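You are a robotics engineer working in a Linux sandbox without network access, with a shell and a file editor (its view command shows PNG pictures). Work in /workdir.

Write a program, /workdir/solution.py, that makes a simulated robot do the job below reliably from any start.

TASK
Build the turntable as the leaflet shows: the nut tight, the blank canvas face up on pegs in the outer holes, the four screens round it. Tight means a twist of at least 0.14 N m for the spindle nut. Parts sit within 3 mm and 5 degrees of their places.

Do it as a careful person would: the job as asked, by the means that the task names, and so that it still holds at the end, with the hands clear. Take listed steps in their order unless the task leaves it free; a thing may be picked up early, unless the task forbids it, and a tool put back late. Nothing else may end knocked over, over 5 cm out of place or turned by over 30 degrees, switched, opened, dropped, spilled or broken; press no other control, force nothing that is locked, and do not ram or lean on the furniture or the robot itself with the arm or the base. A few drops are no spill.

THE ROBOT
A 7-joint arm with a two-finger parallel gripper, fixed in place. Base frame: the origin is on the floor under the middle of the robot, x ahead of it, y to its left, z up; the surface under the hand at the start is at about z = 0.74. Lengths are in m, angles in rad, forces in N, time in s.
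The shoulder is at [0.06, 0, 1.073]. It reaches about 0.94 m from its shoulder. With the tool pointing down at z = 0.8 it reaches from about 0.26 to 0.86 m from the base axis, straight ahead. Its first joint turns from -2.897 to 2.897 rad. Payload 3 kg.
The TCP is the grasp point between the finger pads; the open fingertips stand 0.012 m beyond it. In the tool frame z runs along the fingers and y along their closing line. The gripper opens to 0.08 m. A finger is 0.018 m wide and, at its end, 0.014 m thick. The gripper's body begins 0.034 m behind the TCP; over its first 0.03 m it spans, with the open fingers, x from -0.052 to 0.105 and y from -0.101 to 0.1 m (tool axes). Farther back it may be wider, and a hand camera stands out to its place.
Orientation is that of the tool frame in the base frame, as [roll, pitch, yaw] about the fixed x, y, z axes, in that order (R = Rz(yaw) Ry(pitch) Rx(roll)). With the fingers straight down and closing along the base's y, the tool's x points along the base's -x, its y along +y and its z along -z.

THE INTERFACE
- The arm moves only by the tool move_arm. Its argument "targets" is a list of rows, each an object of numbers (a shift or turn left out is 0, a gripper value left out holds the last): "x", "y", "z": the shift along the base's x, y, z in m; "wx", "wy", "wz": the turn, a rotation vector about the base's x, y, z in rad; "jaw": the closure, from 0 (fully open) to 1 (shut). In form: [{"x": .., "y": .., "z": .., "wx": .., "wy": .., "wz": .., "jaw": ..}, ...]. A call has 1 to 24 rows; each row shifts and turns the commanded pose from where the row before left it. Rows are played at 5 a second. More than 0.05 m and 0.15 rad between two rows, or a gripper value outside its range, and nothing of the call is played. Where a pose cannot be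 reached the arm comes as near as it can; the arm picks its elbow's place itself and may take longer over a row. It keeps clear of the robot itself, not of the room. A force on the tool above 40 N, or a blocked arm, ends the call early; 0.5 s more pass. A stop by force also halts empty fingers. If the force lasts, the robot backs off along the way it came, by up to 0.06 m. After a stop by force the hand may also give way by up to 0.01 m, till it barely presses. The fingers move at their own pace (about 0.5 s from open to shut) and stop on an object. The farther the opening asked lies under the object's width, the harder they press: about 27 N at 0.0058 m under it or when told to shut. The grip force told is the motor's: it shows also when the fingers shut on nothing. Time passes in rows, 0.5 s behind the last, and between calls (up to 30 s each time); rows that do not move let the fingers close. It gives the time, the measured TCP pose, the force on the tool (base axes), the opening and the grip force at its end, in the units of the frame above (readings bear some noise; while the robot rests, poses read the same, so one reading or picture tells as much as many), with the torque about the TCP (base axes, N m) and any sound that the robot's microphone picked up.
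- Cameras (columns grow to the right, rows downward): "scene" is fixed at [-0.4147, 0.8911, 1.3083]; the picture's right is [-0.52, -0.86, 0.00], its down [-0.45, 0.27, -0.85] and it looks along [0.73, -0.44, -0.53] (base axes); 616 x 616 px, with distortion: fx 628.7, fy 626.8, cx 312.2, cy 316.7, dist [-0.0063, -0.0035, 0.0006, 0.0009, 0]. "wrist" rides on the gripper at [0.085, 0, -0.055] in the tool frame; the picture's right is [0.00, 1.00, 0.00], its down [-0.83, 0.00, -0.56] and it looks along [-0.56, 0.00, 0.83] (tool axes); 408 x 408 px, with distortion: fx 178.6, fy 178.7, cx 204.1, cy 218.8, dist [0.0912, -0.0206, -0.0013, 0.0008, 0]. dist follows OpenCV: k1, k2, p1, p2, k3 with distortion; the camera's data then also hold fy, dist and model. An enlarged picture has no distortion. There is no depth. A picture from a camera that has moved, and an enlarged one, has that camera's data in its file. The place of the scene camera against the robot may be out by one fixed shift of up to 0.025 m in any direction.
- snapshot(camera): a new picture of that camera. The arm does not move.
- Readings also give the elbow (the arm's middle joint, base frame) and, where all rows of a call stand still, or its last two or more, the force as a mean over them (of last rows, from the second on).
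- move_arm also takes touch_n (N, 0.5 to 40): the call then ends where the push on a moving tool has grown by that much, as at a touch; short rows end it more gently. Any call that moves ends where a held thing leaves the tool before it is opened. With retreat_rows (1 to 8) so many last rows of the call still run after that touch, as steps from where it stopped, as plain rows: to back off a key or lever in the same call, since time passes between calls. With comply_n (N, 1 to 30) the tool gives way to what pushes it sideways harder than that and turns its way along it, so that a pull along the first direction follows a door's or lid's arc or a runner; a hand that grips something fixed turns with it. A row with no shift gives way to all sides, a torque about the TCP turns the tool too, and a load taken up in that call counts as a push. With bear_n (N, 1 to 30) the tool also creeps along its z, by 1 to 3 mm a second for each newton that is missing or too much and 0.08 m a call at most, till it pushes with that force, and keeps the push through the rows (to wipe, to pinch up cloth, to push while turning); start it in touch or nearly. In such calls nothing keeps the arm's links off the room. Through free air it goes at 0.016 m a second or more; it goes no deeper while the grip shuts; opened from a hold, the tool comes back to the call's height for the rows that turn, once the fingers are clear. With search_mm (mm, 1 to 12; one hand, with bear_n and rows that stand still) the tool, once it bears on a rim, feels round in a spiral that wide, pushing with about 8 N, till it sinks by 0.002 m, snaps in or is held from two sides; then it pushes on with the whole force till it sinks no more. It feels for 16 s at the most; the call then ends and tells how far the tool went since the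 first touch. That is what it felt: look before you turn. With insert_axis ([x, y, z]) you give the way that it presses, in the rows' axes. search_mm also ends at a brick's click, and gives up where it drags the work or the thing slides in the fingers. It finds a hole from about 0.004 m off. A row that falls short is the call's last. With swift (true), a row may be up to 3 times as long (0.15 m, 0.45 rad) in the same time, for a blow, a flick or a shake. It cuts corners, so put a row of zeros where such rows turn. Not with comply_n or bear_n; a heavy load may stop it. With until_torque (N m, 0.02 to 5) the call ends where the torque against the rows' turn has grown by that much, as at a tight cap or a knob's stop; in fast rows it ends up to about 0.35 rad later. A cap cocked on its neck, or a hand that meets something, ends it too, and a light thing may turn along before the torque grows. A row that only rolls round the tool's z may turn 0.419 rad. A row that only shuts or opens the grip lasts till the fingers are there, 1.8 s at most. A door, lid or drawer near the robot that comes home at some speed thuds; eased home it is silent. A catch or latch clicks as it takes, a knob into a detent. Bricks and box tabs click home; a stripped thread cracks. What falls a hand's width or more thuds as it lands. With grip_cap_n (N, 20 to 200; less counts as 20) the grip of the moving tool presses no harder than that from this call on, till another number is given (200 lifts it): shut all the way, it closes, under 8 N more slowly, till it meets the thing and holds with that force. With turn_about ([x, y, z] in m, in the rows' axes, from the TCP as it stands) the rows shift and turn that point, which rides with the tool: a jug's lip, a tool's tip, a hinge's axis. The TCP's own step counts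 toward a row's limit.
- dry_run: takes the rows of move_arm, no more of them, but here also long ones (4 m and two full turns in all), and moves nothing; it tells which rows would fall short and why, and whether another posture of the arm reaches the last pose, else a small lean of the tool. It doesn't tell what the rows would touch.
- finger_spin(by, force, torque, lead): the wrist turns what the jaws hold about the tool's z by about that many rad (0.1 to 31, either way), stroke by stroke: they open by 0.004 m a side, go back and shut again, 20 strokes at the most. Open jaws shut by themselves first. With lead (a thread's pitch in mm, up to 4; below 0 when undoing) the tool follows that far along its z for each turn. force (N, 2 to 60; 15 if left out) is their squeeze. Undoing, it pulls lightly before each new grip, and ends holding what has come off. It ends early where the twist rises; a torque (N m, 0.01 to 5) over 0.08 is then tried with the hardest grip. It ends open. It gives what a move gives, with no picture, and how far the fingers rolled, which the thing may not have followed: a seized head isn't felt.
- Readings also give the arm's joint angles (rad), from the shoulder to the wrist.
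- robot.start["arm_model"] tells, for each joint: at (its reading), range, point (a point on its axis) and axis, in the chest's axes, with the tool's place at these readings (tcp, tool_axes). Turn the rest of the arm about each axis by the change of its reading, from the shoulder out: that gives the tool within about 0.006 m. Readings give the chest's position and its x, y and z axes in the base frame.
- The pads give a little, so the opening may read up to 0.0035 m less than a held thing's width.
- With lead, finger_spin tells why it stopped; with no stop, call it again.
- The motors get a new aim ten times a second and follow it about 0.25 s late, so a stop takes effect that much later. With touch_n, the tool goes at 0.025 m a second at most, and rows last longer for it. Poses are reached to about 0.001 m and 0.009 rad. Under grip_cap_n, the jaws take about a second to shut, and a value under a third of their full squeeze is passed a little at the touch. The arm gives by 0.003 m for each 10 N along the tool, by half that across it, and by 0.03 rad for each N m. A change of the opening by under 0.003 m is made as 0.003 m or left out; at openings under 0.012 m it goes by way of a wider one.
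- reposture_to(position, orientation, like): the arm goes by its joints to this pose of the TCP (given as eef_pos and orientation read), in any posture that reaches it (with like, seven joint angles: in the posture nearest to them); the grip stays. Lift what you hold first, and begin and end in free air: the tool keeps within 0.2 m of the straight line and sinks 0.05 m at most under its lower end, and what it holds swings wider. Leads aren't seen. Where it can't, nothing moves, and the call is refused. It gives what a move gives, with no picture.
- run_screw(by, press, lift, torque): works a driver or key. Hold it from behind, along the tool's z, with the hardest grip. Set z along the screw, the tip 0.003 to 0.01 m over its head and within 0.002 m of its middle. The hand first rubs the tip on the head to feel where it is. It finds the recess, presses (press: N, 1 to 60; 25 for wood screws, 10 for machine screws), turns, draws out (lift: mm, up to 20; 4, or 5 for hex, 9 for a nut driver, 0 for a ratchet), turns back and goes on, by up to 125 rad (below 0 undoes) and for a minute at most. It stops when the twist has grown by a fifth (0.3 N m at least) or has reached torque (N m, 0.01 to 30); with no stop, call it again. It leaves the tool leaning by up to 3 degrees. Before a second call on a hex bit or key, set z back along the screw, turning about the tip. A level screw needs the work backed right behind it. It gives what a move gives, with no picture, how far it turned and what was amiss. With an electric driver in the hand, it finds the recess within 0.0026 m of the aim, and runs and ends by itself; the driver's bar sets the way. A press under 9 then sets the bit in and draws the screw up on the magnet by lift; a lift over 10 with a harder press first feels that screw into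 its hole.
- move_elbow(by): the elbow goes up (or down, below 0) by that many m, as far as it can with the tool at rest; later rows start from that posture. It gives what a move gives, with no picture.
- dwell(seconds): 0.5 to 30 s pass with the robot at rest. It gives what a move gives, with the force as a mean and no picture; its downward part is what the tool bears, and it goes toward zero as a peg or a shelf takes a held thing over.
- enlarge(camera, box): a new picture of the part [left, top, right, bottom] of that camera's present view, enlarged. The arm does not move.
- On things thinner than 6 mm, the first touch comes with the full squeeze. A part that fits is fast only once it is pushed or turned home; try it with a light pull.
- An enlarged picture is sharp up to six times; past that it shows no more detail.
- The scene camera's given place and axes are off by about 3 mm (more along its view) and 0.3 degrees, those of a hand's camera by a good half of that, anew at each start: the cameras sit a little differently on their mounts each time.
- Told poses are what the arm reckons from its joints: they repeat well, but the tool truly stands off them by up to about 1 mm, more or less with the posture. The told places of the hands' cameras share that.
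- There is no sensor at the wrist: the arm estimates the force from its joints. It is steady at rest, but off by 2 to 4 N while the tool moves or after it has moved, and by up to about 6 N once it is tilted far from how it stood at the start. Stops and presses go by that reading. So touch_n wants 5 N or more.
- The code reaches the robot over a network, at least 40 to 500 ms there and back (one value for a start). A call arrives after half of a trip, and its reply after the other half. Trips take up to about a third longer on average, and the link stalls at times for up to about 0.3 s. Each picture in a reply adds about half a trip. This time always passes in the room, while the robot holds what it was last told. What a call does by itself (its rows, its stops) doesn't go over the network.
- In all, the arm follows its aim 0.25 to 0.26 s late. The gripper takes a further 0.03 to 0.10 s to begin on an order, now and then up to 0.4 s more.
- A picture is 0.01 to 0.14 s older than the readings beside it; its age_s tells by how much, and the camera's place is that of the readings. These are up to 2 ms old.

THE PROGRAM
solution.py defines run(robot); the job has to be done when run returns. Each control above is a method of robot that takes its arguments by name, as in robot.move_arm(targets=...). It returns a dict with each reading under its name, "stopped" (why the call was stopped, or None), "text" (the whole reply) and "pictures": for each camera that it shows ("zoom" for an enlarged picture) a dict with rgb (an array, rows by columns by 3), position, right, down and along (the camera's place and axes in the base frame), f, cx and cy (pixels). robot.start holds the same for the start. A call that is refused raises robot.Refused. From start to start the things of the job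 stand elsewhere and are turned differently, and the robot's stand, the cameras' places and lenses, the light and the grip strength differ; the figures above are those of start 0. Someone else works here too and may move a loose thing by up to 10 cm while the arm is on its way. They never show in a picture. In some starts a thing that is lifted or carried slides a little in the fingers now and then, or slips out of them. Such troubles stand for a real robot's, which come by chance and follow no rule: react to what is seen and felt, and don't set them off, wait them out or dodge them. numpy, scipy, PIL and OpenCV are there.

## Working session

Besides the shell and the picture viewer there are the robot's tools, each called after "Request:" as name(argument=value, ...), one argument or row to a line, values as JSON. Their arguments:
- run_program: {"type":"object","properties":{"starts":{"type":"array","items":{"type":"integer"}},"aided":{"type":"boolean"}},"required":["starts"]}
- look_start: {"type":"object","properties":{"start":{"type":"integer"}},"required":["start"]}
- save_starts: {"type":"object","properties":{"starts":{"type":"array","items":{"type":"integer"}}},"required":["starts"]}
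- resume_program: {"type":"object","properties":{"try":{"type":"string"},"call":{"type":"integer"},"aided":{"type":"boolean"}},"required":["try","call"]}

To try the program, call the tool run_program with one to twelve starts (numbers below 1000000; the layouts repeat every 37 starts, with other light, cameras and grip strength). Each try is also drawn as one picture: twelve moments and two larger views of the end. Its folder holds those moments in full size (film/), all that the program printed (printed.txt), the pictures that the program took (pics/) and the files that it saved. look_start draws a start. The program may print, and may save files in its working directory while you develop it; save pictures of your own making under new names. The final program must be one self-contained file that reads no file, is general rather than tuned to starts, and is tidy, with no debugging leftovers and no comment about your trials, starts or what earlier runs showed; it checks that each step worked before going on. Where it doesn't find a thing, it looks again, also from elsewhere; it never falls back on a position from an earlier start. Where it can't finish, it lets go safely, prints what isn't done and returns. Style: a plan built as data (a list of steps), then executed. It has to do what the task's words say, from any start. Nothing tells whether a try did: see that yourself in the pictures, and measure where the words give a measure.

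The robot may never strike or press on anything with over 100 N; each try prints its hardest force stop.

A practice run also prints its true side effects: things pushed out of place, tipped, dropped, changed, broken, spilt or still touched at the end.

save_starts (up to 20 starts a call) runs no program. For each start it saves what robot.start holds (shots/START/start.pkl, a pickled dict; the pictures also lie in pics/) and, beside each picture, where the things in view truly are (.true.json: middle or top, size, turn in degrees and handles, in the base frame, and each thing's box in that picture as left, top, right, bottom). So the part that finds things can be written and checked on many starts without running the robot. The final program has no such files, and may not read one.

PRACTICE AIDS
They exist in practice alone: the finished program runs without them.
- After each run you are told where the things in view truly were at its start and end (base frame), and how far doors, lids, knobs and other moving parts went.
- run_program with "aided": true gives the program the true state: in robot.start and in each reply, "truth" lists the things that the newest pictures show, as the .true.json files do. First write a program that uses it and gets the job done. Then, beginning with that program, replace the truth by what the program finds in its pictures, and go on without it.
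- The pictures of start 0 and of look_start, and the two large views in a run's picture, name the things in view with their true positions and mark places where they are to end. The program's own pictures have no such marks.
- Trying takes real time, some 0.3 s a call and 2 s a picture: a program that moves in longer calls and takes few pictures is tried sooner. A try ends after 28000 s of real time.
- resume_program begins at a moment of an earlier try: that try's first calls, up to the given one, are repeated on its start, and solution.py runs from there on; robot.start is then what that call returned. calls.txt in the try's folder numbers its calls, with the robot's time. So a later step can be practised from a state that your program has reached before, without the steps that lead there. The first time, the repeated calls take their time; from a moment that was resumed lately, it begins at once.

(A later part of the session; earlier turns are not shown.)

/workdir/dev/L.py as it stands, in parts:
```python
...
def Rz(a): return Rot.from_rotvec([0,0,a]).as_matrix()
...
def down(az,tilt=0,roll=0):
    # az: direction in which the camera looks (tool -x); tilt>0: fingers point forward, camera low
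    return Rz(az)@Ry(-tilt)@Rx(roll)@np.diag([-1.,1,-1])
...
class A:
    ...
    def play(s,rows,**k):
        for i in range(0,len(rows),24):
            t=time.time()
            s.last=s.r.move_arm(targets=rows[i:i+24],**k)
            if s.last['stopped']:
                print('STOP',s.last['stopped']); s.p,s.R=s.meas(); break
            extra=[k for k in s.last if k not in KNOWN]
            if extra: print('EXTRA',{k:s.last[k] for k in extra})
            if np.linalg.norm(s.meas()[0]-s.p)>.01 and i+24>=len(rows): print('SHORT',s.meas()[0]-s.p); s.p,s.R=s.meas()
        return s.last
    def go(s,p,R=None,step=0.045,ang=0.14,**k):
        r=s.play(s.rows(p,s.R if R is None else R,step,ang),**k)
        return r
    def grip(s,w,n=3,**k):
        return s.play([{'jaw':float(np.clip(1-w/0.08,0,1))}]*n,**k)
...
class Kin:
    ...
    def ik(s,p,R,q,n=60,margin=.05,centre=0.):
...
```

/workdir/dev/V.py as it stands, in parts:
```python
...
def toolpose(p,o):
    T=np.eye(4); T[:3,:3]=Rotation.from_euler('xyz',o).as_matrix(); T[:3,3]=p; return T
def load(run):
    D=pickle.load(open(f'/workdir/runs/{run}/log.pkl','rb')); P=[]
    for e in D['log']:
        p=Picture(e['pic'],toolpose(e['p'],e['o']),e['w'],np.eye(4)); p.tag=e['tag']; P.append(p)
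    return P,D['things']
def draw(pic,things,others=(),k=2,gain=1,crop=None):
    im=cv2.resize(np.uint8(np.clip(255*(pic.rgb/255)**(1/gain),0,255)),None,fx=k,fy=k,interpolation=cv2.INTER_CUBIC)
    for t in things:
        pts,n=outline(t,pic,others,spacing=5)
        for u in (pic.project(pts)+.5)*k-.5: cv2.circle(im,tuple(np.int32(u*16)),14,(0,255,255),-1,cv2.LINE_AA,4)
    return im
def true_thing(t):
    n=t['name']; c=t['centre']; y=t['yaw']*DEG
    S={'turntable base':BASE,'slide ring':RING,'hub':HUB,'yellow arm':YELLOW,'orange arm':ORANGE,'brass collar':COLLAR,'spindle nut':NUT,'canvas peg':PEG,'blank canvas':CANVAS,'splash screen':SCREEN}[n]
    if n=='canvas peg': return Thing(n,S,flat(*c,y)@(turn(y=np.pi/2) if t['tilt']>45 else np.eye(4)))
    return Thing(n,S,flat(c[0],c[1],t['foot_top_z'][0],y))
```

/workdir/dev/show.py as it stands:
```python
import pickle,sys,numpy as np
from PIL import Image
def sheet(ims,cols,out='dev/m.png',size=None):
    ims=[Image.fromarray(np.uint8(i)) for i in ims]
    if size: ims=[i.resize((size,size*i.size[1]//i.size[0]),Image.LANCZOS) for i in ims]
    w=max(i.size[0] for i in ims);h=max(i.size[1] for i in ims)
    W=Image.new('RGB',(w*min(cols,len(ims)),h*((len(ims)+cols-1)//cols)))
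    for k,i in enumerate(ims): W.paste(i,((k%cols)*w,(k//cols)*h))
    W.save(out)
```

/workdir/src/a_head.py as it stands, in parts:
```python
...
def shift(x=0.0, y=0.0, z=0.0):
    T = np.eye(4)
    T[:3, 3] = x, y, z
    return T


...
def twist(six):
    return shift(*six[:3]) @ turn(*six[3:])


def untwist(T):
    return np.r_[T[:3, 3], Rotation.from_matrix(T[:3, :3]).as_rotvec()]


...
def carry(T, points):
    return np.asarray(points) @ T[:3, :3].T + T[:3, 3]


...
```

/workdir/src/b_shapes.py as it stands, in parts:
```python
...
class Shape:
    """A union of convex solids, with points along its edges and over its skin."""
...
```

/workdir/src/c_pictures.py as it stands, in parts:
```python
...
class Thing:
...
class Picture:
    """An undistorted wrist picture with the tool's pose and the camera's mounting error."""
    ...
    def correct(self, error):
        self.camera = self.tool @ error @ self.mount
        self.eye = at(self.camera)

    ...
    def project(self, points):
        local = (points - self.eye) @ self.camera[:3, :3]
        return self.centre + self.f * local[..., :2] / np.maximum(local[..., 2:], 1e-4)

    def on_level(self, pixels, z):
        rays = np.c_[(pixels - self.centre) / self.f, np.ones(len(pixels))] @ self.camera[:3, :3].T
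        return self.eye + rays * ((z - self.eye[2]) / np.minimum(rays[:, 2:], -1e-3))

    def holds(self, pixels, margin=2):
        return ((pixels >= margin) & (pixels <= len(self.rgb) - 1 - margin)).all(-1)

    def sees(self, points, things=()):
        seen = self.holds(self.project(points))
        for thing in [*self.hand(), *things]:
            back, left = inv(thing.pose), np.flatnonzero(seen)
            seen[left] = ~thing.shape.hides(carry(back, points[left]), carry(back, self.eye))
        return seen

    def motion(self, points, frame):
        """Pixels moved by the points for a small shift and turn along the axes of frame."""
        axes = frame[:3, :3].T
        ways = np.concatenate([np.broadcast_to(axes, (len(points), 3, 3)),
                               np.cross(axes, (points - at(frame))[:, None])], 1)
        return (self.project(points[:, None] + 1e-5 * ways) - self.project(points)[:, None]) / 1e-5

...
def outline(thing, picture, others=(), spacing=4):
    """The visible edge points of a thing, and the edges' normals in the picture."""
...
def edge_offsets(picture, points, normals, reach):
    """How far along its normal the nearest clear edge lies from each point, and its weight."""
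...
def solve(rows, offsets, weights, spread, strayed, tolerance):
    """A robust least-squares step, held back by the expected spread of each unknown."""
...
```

View /workdir/dev/m.png

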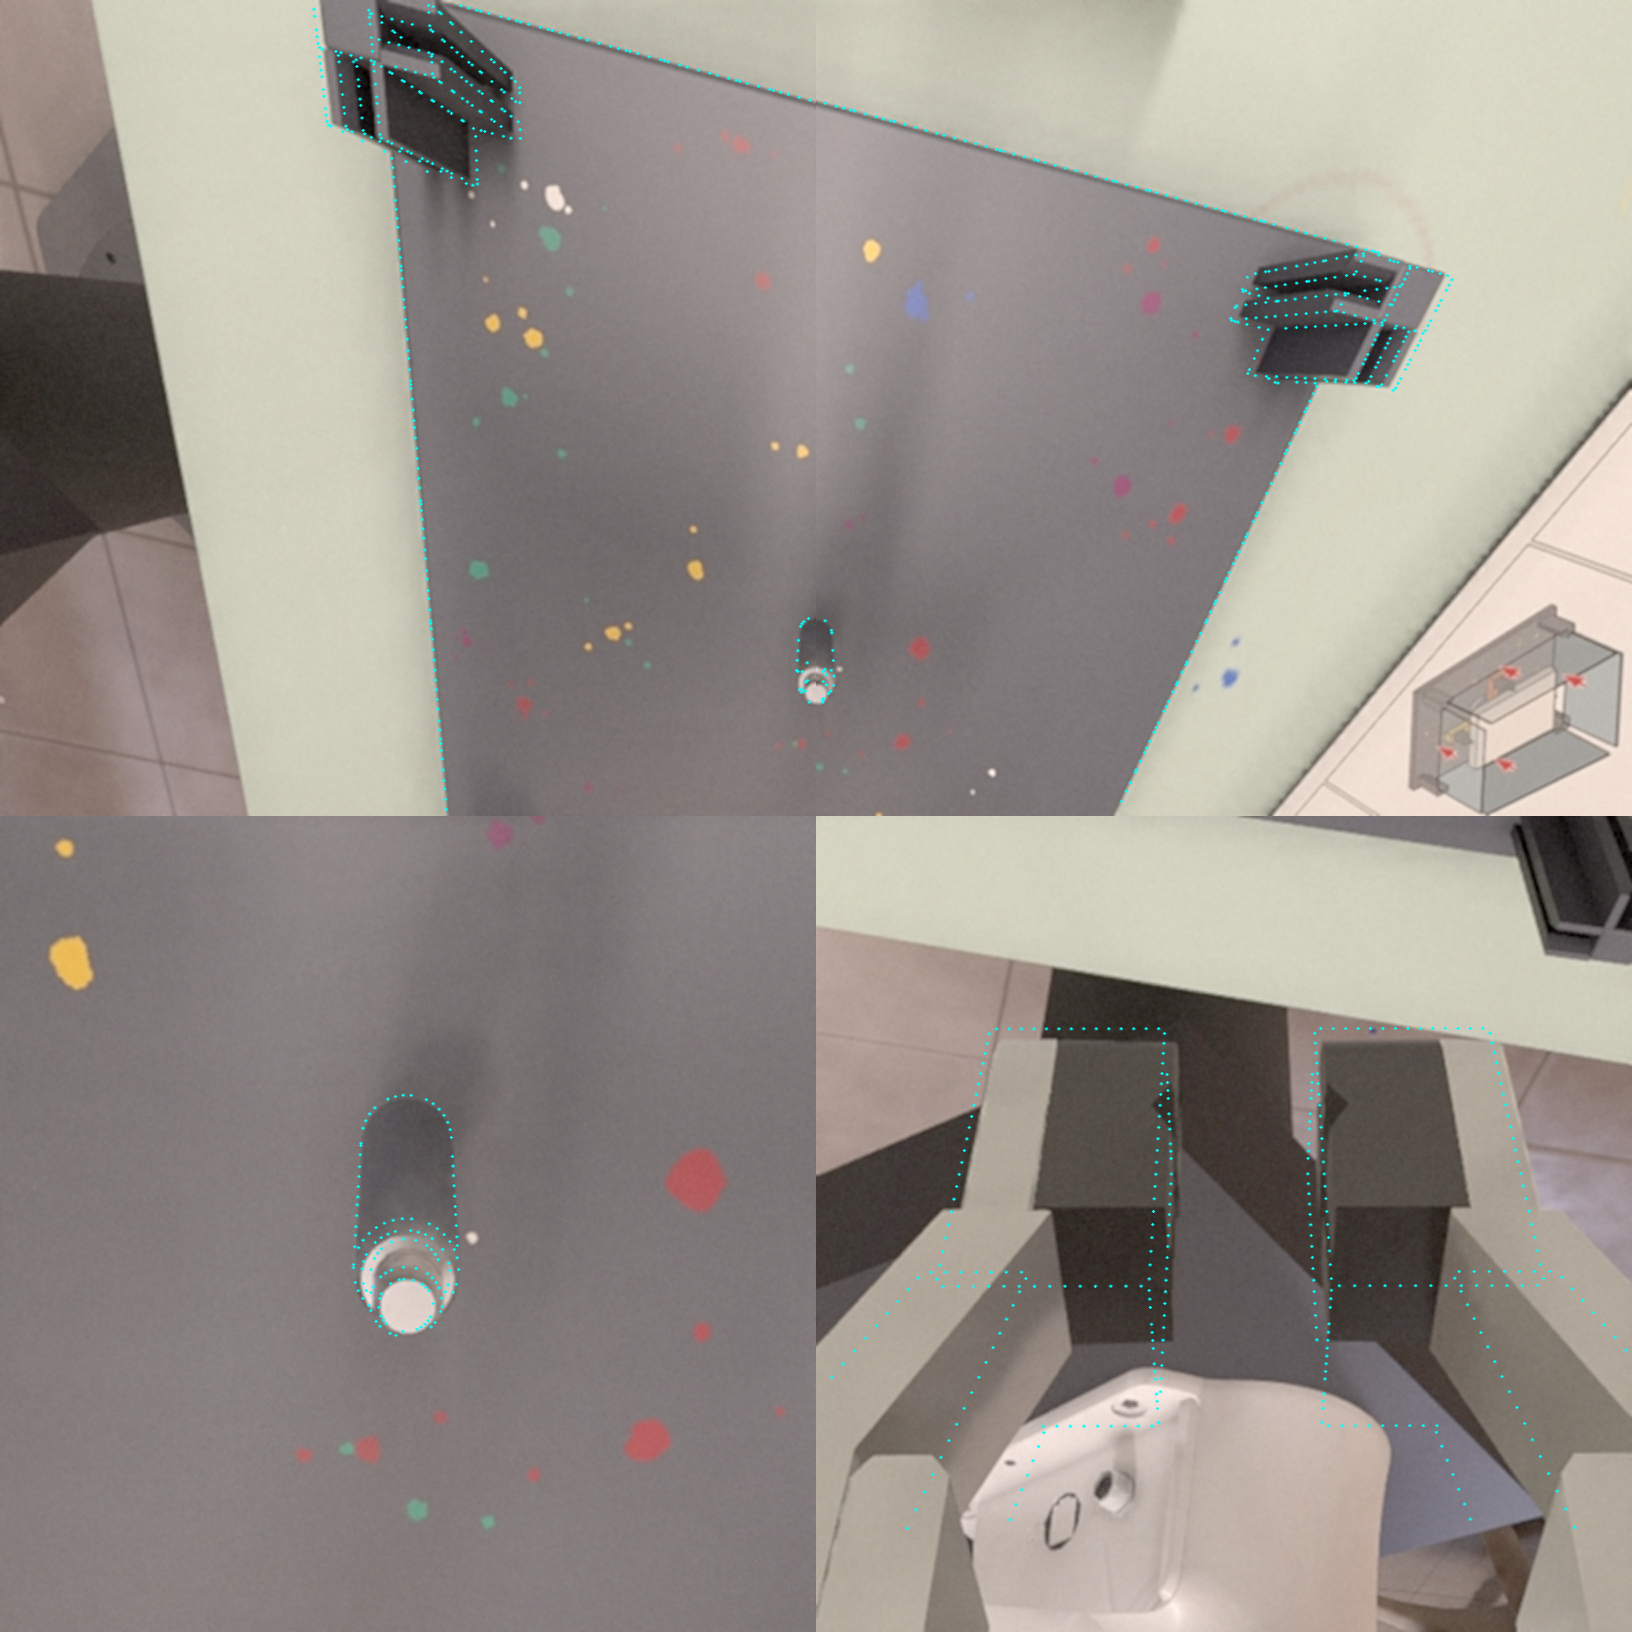

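```bash
cd /workdir; cat > dev/blob.py <<'E'
from scipy.optimize import least_squares
def blobs(p,base):
    im=p.rgb; bg=np.float32(cv2.medianBlur(np.uint8(im),int(p.f/380*21)//2*2+1)); d=np.linalg.norm(cv2.GaussianBlur(im-bg,(0,0),.7),axis=2)
    n,lab,st,c=cv2.connectedComponentsWithStats(np.uint8(d>25)); out=[]
    for i in range(1,n):
        if st[i,4]<5 or not p.holds(c[i],12): continue
        m=cv2.dilate(np.uint8(lab==i),np.ones((3,3)))>0; yy,xx=np.nonzero(m); w=np.clip(d[m]/d[m].max()*2.5-.75,0,1); u=np.array([xx@w,yy@w])/w.sum()
        X=p.on_level(u[None],.754); l=carry(inv(base.pose),X)[0]
        if abs(l[:2]).max()<.13 and st[i,4]*(np.linalg.norm(X-p.eye)/p.f)**2<1.2e-4 and p.sees(X+np.array([[0,0,.001],[.006,0,.001],[-.006,0,.001],[0,.006,.001],[0,-.006,.001]]),[base]).all(): out.append(u)
    return np.array(out).reshape(-1,2)
CAM=shift(.085,0,-.055)
def blobcal(base,pics,show=True):
    U=[blobs(p,base) for p in pics]; six=np.zeros(8); sp=np.r_[.002,.002,.0001,[.003]*3,.002,.002]
    def pts(v):
        E=CAM@twist(v[:6])@inv(CAM); X=[]
        for p,u in zip(pics,U):
            p.correct(E); x=p.on_level(u,.754)
            X.append(p.on_level(u,(.754+(x[:,:2]-base.pose[:2,3])@v[6:8])[:,None])[:,:2])
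        return np.concatenate(X)
    for r in (.005,.002,.001,.0007):
        X=pts(six); pr=np.array(list(cKDTree(X).query_pairs(r)))
        s=least_squares(lambda v:np.r_[(lambda X:X[pr[:,0]]-X[pr[:,1]])(pts(v*sp)).ravel()/2e-4,v*.5],six/sp,loss='cauchy'); six=s.x*sp
    X=pts(six)
    if show: print('blob',six*1e3,len(pr),np.median(np.linalg.norm(X[pr[:,0]]-X[pr[:,1]],axis=1))*1e3)
    return CAM@twist(six[:6])@inv(CAM)
E
cat > dev/t2.py <<'E'
exec(open('/workdir/dev/V.py').read()); exec(open('/workdir/dev/blob.py').read())
for s in (0,3,5,20):
    P,T=load(f'014_start{s}'); b=true_thing(T[0]); pics=[p for p in P if p.tag.startswith('cal') and 'sp' not in p.tag]
    E=blobcal(b,pics)
    for p in P: p.correct(E)
    D=[]
    for i in range(4):
        z=[p for p in P if p.tag==f'calspindle{i}'][0]; X=z.on_level(blobs(z,b),.754)
        for p in P:
            if p.tag==f'cal{i}' and len(X):
                u=blobs(p,b)
                if len(u):
                    d,j=cKDTree(u).query(p.project(X)); D+=list((u[j]-p.project(X))[d<1.5])
    print(len(D),np.median(D,0))
E
python3 dev/t2.py
cat > dev/e8.py <<'E'
def run(robot):
    a=A(robot); rad=np.radians; k=Kin(robot.start); log=[]
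    def repost(p,R):
        az=np.arctan2(p[1],p[0]-.06); look=np.arctan2(-R[1,0],-R[0,0]); d=(az-look+.8+np.pi)%(2*np.pi)-np.pi-.8
        q=k.ik(np.array(p),R,[az,.2,0,2.,0,1.2,d])
        if q is None: return False
        try: a.last=robot.reposture_to(position=list(map(float,p)),orientation=list(Rot.from_matrix(R).as_euler('xyz')),like=list(q))
        except robot.Refused as e: print('refused',e); return False
        a.p,a.R=np.array(p),R; return True
    def shot(tag,box):
        r=robot.enlarge(camera='wrist',box=[int(x) for x in box]); log.append(dict(tag=tag,pic=r['pictures']['zoom'],p=a.last['eef_pos'],o=a.last['orientation'],w=a.last['width'],q=a.last['joint angles']))
    def zoom(tag,P,half):
        r=a.zoom('wrist',P,half); log.append(dict(tag=tag,pic=r['pictures']['zoom'],p=a.last['eef_pos'],o=a.last['orientation'],w=a.last['width'],q=a.last['joint angles']))
    things=robot.start['truth']; things=things.get('things',things) if isinstance(things,dict) else things
    c=[x for x in things if x['name']=='blank canvas'][0]; B=things[0]; b=np.array(B['centre']); b[2]=0
    ty=rad(c['yaw']+90); F=Rz(ty); az0=np.arctan2(b[1],b[0]-.06)
    repost(b+[0,0,.98],down(az0-rad(90)))
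    for i in range(4):
        a.go(a.p,down(az0-rad(90)+i*rad(90))); a.play([{}]*2)
        for y in (0,102):
            for x in (51,153,255): shot(f'cal{i}',[x,y,x+102,y+102])
    for w in (.08,.04,.012):
        a.grip(w,3); zoom('fingers',a.p+a.R@[0,w/2+.005,0],.02); zoom('fingers',a.p+a.R@[0,-w/2-.005,0],.02)
    a.grip(.08,3)
    def around(tag,P,z,half,azs,backs):
        P=np.array(P); az=np.arctan2(P[1],P[0]-.06)
        if not repost(np.r_[P[:2],.97],down(az)): return
        a.go(np.r_[P[:2],z])
        for d,back in zip(azs,backs):
            a.go(np.r_[P[:2],z]-Rz(az+rad(d))@[back,0,0],down(az+rad(d))); a.play([{}]*2); zoom(tag,P,half)
        a.go(np.r_[P[:2],.97])
    around('post',b+Rz(rad(B['yaw']+90))@[-.118,-.118,.795],.87,.035,(-90,0,0,45,90,180,200),(0,0,-.085,0,0,0,.06))
    around('spindle',b+[0,0,.8],.84,.025,(-90,0,90,180),(0,0.04,-.085,.04))
    for j,x in enumerate(things[1:],1):
        if x['name'] in('splash screen','blank canvas') : continue
        around(f'part{j}',x['centre'],.825,min(max(x['size'])*.55+.008,.11),(-80,0,80,170),(0,.06,-.085,0))
    pickle.dump(dict(log=log,things=things),open('log.pkl','wb'))
E
sed -i "s/if extra: print('EXTRA',{k:s.last\[k\] for k in extra})/if [k for k in extra if k!='mean force']: print('EXTRA',extra)/" dev/L.py; cat dev/L.py dev/e8.py > solution.py; grep -n EXTRA solution.py
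```

```text
blob [-1.0068 -1.2916 -0.0065  1.5552 -0.4759 -0.4912  0.9341 -0.129 ] 188 0.07115848195747498
15 [0.0442 0.0717]
blob [  0.7324  -8.4215   0.0049  -2.292   -0.1892 -80.8759   1.9582  -1.1522] 208 0.09290228323209496
18 [0.1287 0.0594]
blob [ 1.9382 -1.5631  0.0138 -1.1073 -1.8208 -0.0749 -0.0454  0.2073] 198 0.11318768743127856
17 [0.0453 0.0395]
blob [ 0.7968  1.5973  0.0491 -2.1575 -1.0372 38.5937 -1.0843 -1.5304] 231 0.11602953065387994
18 [0.0501 0.0026]
26:            if [k for k in extra if k!='mean force']: print('EXTRA',extra)
```

Request:
run_program(
  starts=[0],
  aided=true,
)

```text
start 0: the program ran to its end; ended at 319 s after 232 calls; force stops 0; side effects: none; picture: runs/015_start0/film.png
truly, at the start (base frame, m): turntable base middle [0.369, 0.457, 0.776], turned -46.0 degrees; slide ring middle [0.48, 0.196, 0.746], turned -50.0 degrees; hub middle [0.51, 0.266, 0.756], turned -142.0 degrees; yellow arm middle [0.525, 0.147, 0.747], turned 45.0 degrees; orange arm middle [0.581, 0.132, 0.747], turned 45.0 degrees; brass collar middle [0.653, 0.103, 0.744], turned -114.0 degrees; canvas peg middle [0.399, 0.215, 0.763], turned -146.0 degrees; canvas peg middle [0.39, 0.159, 0.763], turned 123.0 degrees; canvas peg middle [0.735, 0.268, 0.752], turned 136.0 degrees; canvas peg middle [0.614, -0.034, 0.763], turned -145.0 degrees; blank canvas middle [0.179, 0.596, 0.798], turned -45.0 degrees; splash screen middle [0.028, 0.747, 0.799], turned 45.0 degrees; splash screen middle [0.05, 0.725, 0.799], turned 45.0 degrees; splash screen middle [0.074, 0.701, 0.799], turned 45.0 degrees; splash screen middle [0.095, 0.68, 0.799], turned 45.0 degrees; spindle nut middle [0.609, 0.044, 0.748], turned 77.0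 degrees
truly, at the end (base frame, m): turntable base middle [0.369, 0.457, 0.776], turned -46.0 degrees; slide ring middle [0.48, 0.196, 0.746], turned -50.0 degrees; hub middle [0.51, 0.266, 0.756], turned -142.0 degrees; yellow arm middle [0.525, 0.147, 0.747], turned 45.0 degrees; orange arm middle [0.581, 0.132, 0.747], turned 45.0 degrees; brass collar middle [0.653, 0.103, 0.744], turned -114.0 degrees; canvas peg middle [0.399, 0.215, 0.763], turned -146.0 degrees; canvas peg middle [0.39, 0.159, 0.763], turned 123.0 degrees; canvas peg middle [0.735, 0.268, 0.752], turned 136.0 degrees; canvas peg middle [0.693, 0.019, 0.752], turned -8.0 degrees; blank canvas middle [0.179, 0.596, 0.798], turned -45.0 degrees; splash screen middle [0.028, 0.747, 0.799], turned 45.0 degrees; splash screen middle [0.05, 0.725, 0.799], turned 45.0 degrees; splash screen middle [0.074, 0.701, 0.799], turned 45.0 degrees; splash screen middle [0.095, 0.68, 0.799], turned 45.0 degrees; spindle nut middle [0.609, 0.044, 0.748], turned 77.0 degrees
```

```bash
cd /workdir; sed -i 's/sp=np.r_\[.002,.002,.0001,\[.003\]\*3,.002,.002\]/sp=np.r_[.002,.002,1e-6,.003,.003,1e-6,.002,.002]/' dev/blob.py; cat > dev/t2.py <<'E'
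exec(open('/workdir/dev/V.py').read()); exec(open('/workdir/dev/blob.py').read())
for s in ('014_start0','014_start3','014_start5','014_start20','015_start0'):
    P,T=load(s); b=true_thing(T[0]); pics=[p for p in P if p.tag.startswith('cal') and 'sp' not in p.tag]
    E=blobcal(b,pics); np.save(f'runs/{s}/E.npy',E)
for p in P: p.correct(E)
print([ (p.tag,p.tool[:3,3],untwist(inv(P[0].tool)@p.tool)[3:]) for p in pics[::6]])
sheet([draw(p,[],k=1,gain=2) for p in P if p.tag in('post','fingers','spindle')],5,size=380)
E
python3 dev/t2.py
```

```text
blob [-1.0082 -1.2502 -0.      1.5555 -0.4753  0.      0.9342 -0.1297] 188 0.07138886378570168
blob [ 1.1104 -1.4799  0.     -2.4415 -0.2815 -0.      1.7811 -1.6214] 209 0.12709117803109693
blob [ 1.9426 -1.5567  0.     -1.1073 -1.8208 -0.     -0.045   0.2077] 198 0.11315603264083098
blob [ 0.7676 -1.722   0.     -2.2086 -0.8318 -0.     -1.0319 -1.4969] 231 0.1271658753876599
blob [-0.6572 -1.132  -0.      1.9847 -1.3787  0.     -2.2914 -1.5732] 248 0.23863239711957776
[('cal0', array([0.3694, 0.4568, 0.9797]), array([0., 0., 0.])), ('cal1', array([0.3689, 0.457 , 0.9796]), array([-0.0031,  0.0072, -1.5702])), ('cal2', array([0.3688, 0.4572, 0.9803]), array([-0.0094,  0.0034, -3.1402])), ('cal3', array([0.369 , 0.4571, 0.9804]), array([ 0.0047, -0.0009,  1.572 ]))]
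```

View /workdir/dev/m.png

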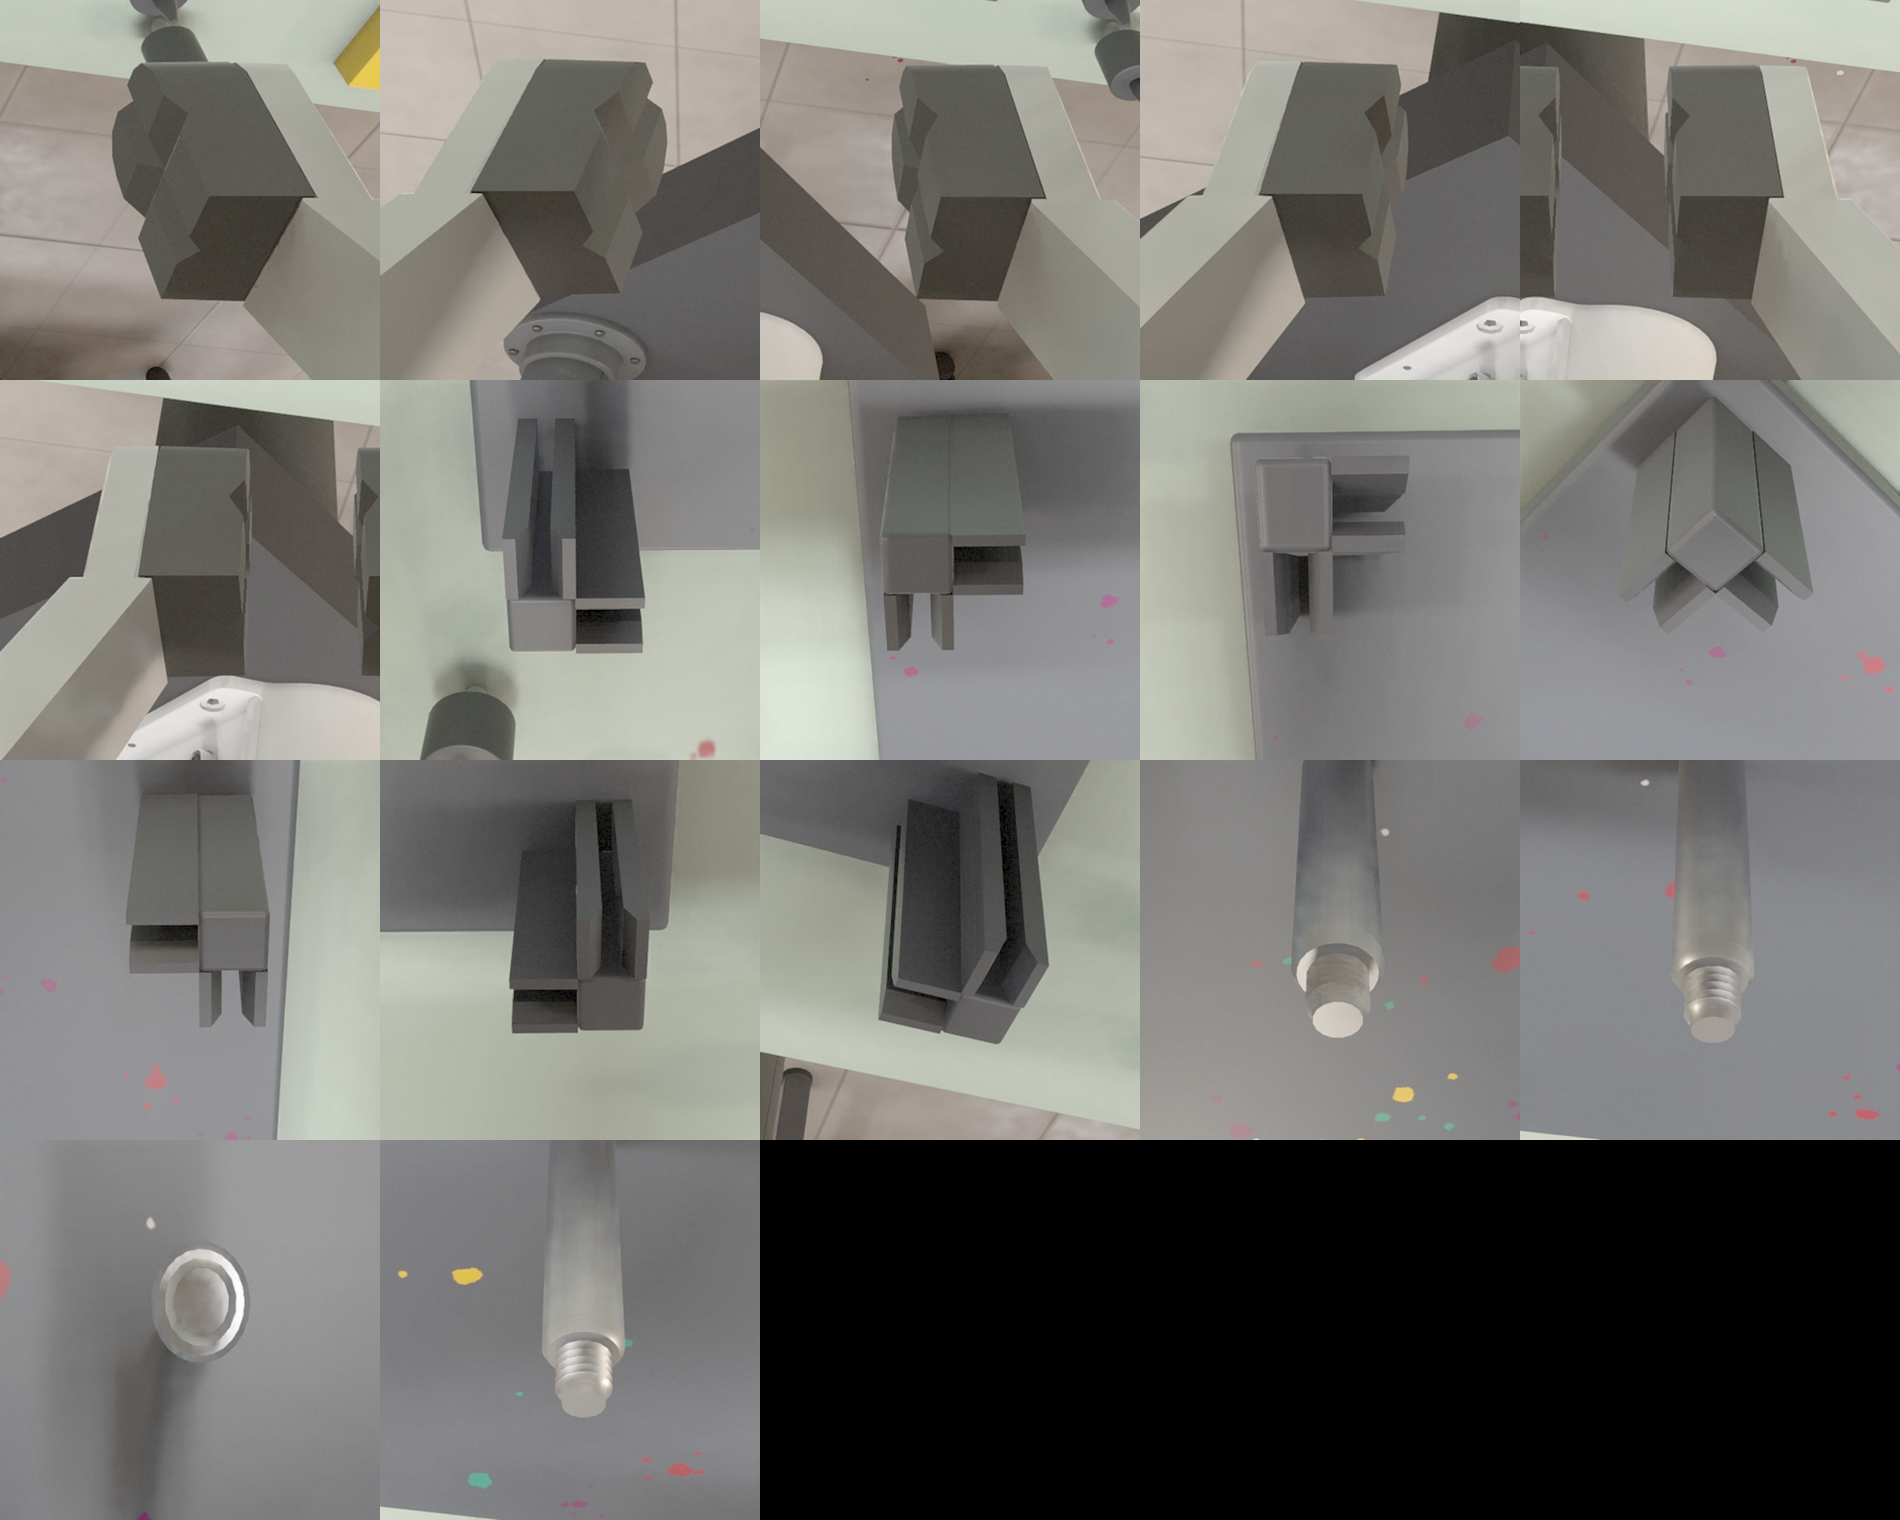

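```bash
cd /workdir; cat > dev/t3.py <<'E'
exec(open('/workdir/dev/V.py').read()); exec(open('/workdir/dev/blob.py').read())
for s in ('015_start0','014_start0','014_start20'):
    P,T=load(s); b=true_thing(T[0]); pics=[p for p in P if p.tag.startswith('cal') and 'sp' not in p.tag]
    E=np.load(f'runs/{s}/E.npy')
    for p in pics: p.correct(E)
    X=[p.on_level(blobs(p,b),.754)[:,:2] for p in pics]; I=np.concatenate([[i]*len(x) for i,x in enumerate(X)]).astype(int); X=np.concatenate(X)
    V=np.array([int(p.tag[3]) for p in pics])[I]
    pr=np.array(list(cKDTree(X).query_pairs(.001)))
    for a in range(4):
        for c in range(a,4):
            m=(V[pr[:,0]]==a)&(V[pr[:,1]]==c)
            if m.sum()<4: continue
            x=X[pr[m,0]]-b.pose[:2,3]; d=X[pr[m,1]]-X[pr[m,0]]
            A=np.zeros((len(x),2,4)); A[:,0,0]=A[:,1,1]=1; A[:,:,2]=x[:,::-1]*(-1,1); A[:,:,3]=x
            k=np.linalg.lstsq(A.reshape(-1,4),d.ravel(),rcond=None)[0]
            print(s,a,c,m.sum(),'shift,rot,scale',k*1e3,'res',np.median(np.linalg.norm(d-A@k,axis=1))*1e3)
    print([untwist(inv(pics[0].mount)@p.mount)*1e3 for p in pics[::len(pics)//4]])
E
python3 dev/t3.py
```

```text
015_start0 0 1 47 shift,rot,scale [-0.1268  0.2816  0.3626 -0.0944] res 0.06083771021758021
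015_start0 0 2 36 shift,rot,scale [ 0.2668  0.0434 -0.0646 -1.176 ] res 0.05163410694728657
015_start0 0 3 41 shift,rot,scale [-0.0258  0.1115 -0.1432 -0.3811] res 0.06262255242763891
015_start0 1 2 42 shift,rot,scale [ 0.3731 -0.3198  0.0284 -2.0624] res 0.03248357658452788
015_start0 1 3 38 shift,rot,scale [ 0.0572 -0.1722 -0.2659 -0.8186] res 0.057170674601201475
015_start0 2 3 46 shift,rot,scale [-0.2814  0.096   0.1065  0.5081] res 0.03756339974911921
[array([ 0.,  0.,  0., -0., -0., -0.]), array([ 0.3948,  0.2968,  0.1118, -0.7017, -0.0086, -0.8346]), array([-0.0357, -0.3323,  0.3412,  0.4431, -1.4075, -0.9579]), array([ 0.2603,  0.0533,  0.3638,  0.599 , -1.2722,  0.7982])]
014_start0 0 1 35 shift,rot,scale [-0.0165 -0.0227  0.0608 -0.2379] res 0.05387287107513737
014_start0 0 2 33 shift,rot,scale [-0.0475  0.0006 -0.1054 -0.276 ] res 0.06728140174341983
014_start0 0 3 29 shift,rot,scale [-0.0161  0.0384 -0.0747 -0.348 ] res 0.07738234810157353
014_start0 1 2 29 shift,rot,scale [-0.0174  0.0328 -0.0783  0.0284] res 0.08994801240026343
014_start0 1 3 31 shift,rot,scale [ 0.0165  0.0457 -0.1362  0.0154] res 0.09480792945793844
014_start0 2 3 31 shift,rot,scale [ 0.0397  0.0186 -0.0257 -0.2049] res 0.06451115573626331
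[array([ 0.,  0.,  0.,  0.,  0., -0.]), array([ 0.0388, -0.0723,  0.1163, -0.6849, -0.0738,  1.4906]), array([ 0.2247,  0.1338,  0.0585, -0.6907, -1.8905, -0.129 ]), array([-0.2019,  0.0606, -0.077 ,  0.9072,  0.7389,  0.6179])]
014_start20 0 1 41 shift,rot,scale [-0.0111 -0.1163 -0.1986 -0.4059] res 0.07511667979167858
014_start20 0 2 38 shift,rot,scale [ 0.0019 -0.0465 -0.3024  0.7891] res 0.09273408255983008
014_start20 0 3 36 shift,rot,scale [-0.028  -0.1417 -0.4565  0.8863] res 0.06183004555660509
014_start20 1 2 37 shift,rot,scale [0.0152 0.09   0.007  1.2464] res 0.07609852207385771
014_start20 1 3 42 shift,rot,scale [-0.0283 -0.0229 -0.1013  1.3154] res 0.08041934137301374
014_start20 2 3 37 shift,rot,scale [-0.0539 -0.097  -0.3189  0.1638] res 0.07132832303864262
[array([ 0.,  0.,  0., -0.,  0.,  0.]), array([-0.0737,  0.1692, -0.1335,  3.1055,  2.6017,  1.7126]), array([ 0.2194,  0.2754, -0.095 ,  0.3703,  1.4706,  1.3604]), array([ 0.1207,  0.2613,  0.0122, -0.8841,  0.8785,  0.1899])]
```

```bash
cd /workdir; cat > dev/t3.py <<'E'
exec(open('/workdir/dev/V.py').read())
M=[]
for s in range(37):
    S=pickle.load(open(f'shots/{s}/start.pkl','rb')); c=S['pictures']['wrist']; T=toolpose(S['eef_pos'],S['orientation'])
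    p=Picture(c,T,.08,np.eye(4)); M.append(np.r_[p.mount[:3,3],p.mount[:3,0],p.mount[:3,2],c['f'],c['cx'],c['cy'],c['dist'][:2]])
print(np.mean(M,0),np.std(M,0)*1e3,sep='\n')
P,T=load('015_start0')
for p in P[:12]: print(p.tag,p.camera[:3,3],p.camera[:3,2],p.mount[:3,3])
m=np.array([np.r_[p.mount[:3,3],p.mount[:3,0],p.mount[:3,2]] for p in P]); print(m.mean(0),m.std(0)*1e3)
E
python3 dev/t3.py
```

```text
[  0.0846   0.0006  -0.0542  -0.       1.      -0.0003  -0.5625   0.0003   0.8268 178.6    204.1    218.8      0.0912  -0.0206]
[0.1661 0.1594 0.1458 0.957  0.0013 1.0007 0.7919 1.0598 0.5322 0.     0.     0.     0.     0.    ]
cal0 [0.2993 0.5048 1.0337] [ 0.4696 -0.315  -0.8248] [ 0.0847  0.0007 -0.0543]
cal0 [0.2993 0.5048 1.0337] [ 0.4696 -0.315  -0.8248] [ 0.0847  0.0007 -0.0543]
cal0 [0.2994 0.5048 1.0337] [ 0.4696 -0.315  -0.8248] [ 0.0847  0.0007 -0.0543]
cal0 [0.2993 0.5048 1.0337] [ 0.4696 -0.315  -0.8248] [ 0.0847  0.0007 -0.0543]
cal0 [0.2993 0.5048 1.0337] [ 0.4696 -0.315  -0.8248] [ 0.0847  0.0007 -0.0543]
cal0 [0.2993 0.5048 1.0337] [ 0.4696 -0.315  -0.8248] [ 0.0847  0.0007 -0.0543]
cal1 [0.3209 0.3876 1.0341] [ 0.3126  0.4669 -0.8272] [ 0.0844  0.0011 -0.0544]
cal1 [0.3209 0.3876 1.0341] [ 0.3127  0.4669 -0.8272] [ 0.0844  0.0011 -0.0544]
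cal1 [0.3209 0.3876 1.0341] [ 0.3126  0.4669 -0.8272] [ 0.0844  0.0011 -0.0544]
cal1 [0.3209 0.3876 1.0341] [ 0.3126  0.4669 -0.8272] [ 0.0844  0.0011 -0.0544]
cal1 [0.3209 0.3876 1.0341] [ 0.3126  0.4669 -0.8272] [ 0.0844  0.0011 -0.0544]
cal1 [0.3209 0.3876 1.0341] [ 0.3126  0.4669 -0.8272] [ 0.0844  0.0011 -0.0544]
[ 0.0846  0.0007 -0.0542 -0.0009  1.      0.0001 -0.5622 -0.0006  0.827 ] [0.1553 0.1872 0.1919 0.6636 0.0375 0.6143 0.5199 0.61   0.36  ]
```

```bash
cd /workdir; cat > dev/shapefit.py <<'E'
def shapefit(build,par,groups,free,reaches=(8,5,3,2,2),sig=.6,show=True):
    """groups: list of dict(things=lambda shape,pic:[Thing..], pics, spread, frame=lambda pic:T, G=4x4 applied in frame)"""
    par=dict(par); names=list(free); st=np.zeros(len(names)+6*len(groups))
    spread=np.maximum(np.r_[[sig]*len(names),np.concatenate([g['spread'] for g in groups])],1e-8)
    for reach in reaches:
        S=build(**par); Sp=[build(**{**par,k:par[k]+.05}) for k in names]; R=[]
        for gi,g in enumerate(groups):
            for p in g['pics']:
                for ti,t in enumerate(g['things'](S,p,g)):
                    pts,n=outline(t,p,g.get('others',()))
                    if not len(pts): continue
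                    rows=np.zeros((len(pts),len(spread))); u=p.project(pts)
                    for k,s2 in enumerate(Sp):
                        t2=g['things'](s2,p,g)[ti]; l=carry(inv(t.pose),pts)
                        j0=cKDTree(t.shape.points).query(l)[1]; key=lambda sh:np.c_[sh.points,(sh.faces_a+sh.faces_b)*.0004,np.abs(sh.runs)*.002]
                        j=cKDTree(key(t2.shape)).query(key(t.shape)[j0])[1]; d=t2.shape.points[j]-l; r=t.shape.runs[j0]; d-=r*(d*r).sum(1,keepdims=True); d[np.linalg.norm(d,axis=1)>.00015]=0
                        rows[:,k]=((p.project(carry(t.pose,l+d))-u)*n).sum(1)/.05
                    rows[:,len(names)+6*gi:len(names)+6*gi+6]=(p.motion(pts,g['frame'](p,g))*n[:,None]).sum(2)
                    R.append((rows,*edge_offsets(p,pts,n,reach)))
        rows,o,w=map(np.concatenate,zip(*R)); s=solve(rows,o,w,spread,st,reach/2); st+=s
        for k,nm in enumerate(names): par[nm]+=s[k]
        for gi,g in enumerate(groups): g['G']=g['G']@twist(s[len(names)+6*gi:][:6])
    r=o-rows@s
    if show: print({k:round(float(v),2) for k,v in par.items()},'share',np.mean(w*(abs(r)<1.5)).round(2),'rms',np.sqrt(np.average(r**2,weights=w*(abs(r)<1.5))).round(2))
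    return par
def objgroup(T,pics,spread,others=()): return dict(things=lambda S,p,g:[Thing('',S,g['G'])],pics=pics,spread=np.array(spread,float),frame=lambda p,g:g['G'],G=T.copy(),others=others)
MOUNT=np.eye(4); MOUNT[:3]=np.transpose([[0,1,0],[-.8268,0,-.5625],[-.5625,0,.8268],[.0846,.00065,-.0542]])
def retool(P):
    for p in P: p.tool=p.tool@p.mount@inv(MOUNT); p.mount=MOUNT; p.correct(np.eye(4))
E
cat > dev/t4.py <<'E'
exec(open('/workdir/dev/V.py').read()); exec(open('/workdir/dev/shapefit.py').read())
Picture.hand=lambda s:[]
def build(a,zt,zb,yi,yo,yg,zg):
    sol=[box((-a,a),(yi,yo),(zt,zb)),box((-a,a),(yo,yg),(zt,zg))]
    sh=[np.r_[box((-9,9),(7.5,14),(zt-.1,)),box((-10,10),(14,26),(-22,))]]
    return {s:Shape(*[x*(1,s,1) for x in sol]) for s in (-1,1)}
G=[]
runs=('015_start0','014_start0','014_start3','014_start5','014_start20')
for s in runs:
    P,T=load(s); retool(P); pics=[p for p in P if p.tag=='fingers']
    E=np.load(f'runs/{s}/E.npy')
    G.append(dict(things=lambda S,p,g:[Thing('',S[k],p.tool@g['G']@shift(y=k*p.opening/2)) for k in (-1,1)],pics=pics,spread=np.r_[[.001]*3,[.002]*3],frame=lambda p,g:p.tool@g['G'],G=inv(E)))
par=dict(a=8.7,zt=-5.3,zb=11.3,yi=0.3,yo=8.3,yg=13.5,zg=11.3)
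par=shapefit(build,par,G,['a','zt','zb','yi','yo','yg','zg'],reaches=(14,10,8,5,3,2,2),sig=1)
for g,s in zip(G,runs): print(s,untwist(inv(g['G']))*1e3,'blob',untwist(np.load(f'runs/{s}/E.npy'))*1e3)
S=build(**par); sheet([draw(p,g['things'](S,p,g),gain=2,k=2) for g,ii in ((G[0],(0,3,4)),(G[2],(2,)),(G[3],(2,)),(G[4],(1,))) for p in [g['pics'][i] for i in ii]],3,size=620)
E
python3 dev/t4.py
```

```text
{'a': 8.79, 'zt': -4.67, 'zb': 10.44, 'yi': 0.05, 'yo': 9.51, 'yg': 14.46, 'zg': 10.55} share 0.55 rms 0.56
015_start0 [-0.969  -1.4036  0.6658  1.9142 -0.6194  0.0502] blob [-0.733  -1.241  -0.1174  1.9847 -1.3787  0.    ]
014_start0 [-0.9157 -1.4353  0.6799  1.6565 -0.2011 -0.2194] blob [-1.0344 -1.3358 -0.0405  1.5555 -0.4753  0.    ]
014_start3 [ 2.3577 -1.5817 -3.8318 -2.7239 -0.062   0.6921] blob [ 1.095  -1.3457 -0.0241 -2.4415 -0.2815 -0.    ]
014_start5 [ 1.6226 -1.6636  1.462  -1.1535 -1.9164  0.5957] blob [ 1.8426 -1.4959 -0.1549 -1.1073 -1.8208 -0.    ]
014_start20 [ 0.5024 -1.6283  1.5979 -1.5706 -0.7442 -0.7784] blob [ 0.7219 -1.6006 -0.0709 -2.2086 -0.8318 -0.    ]
```

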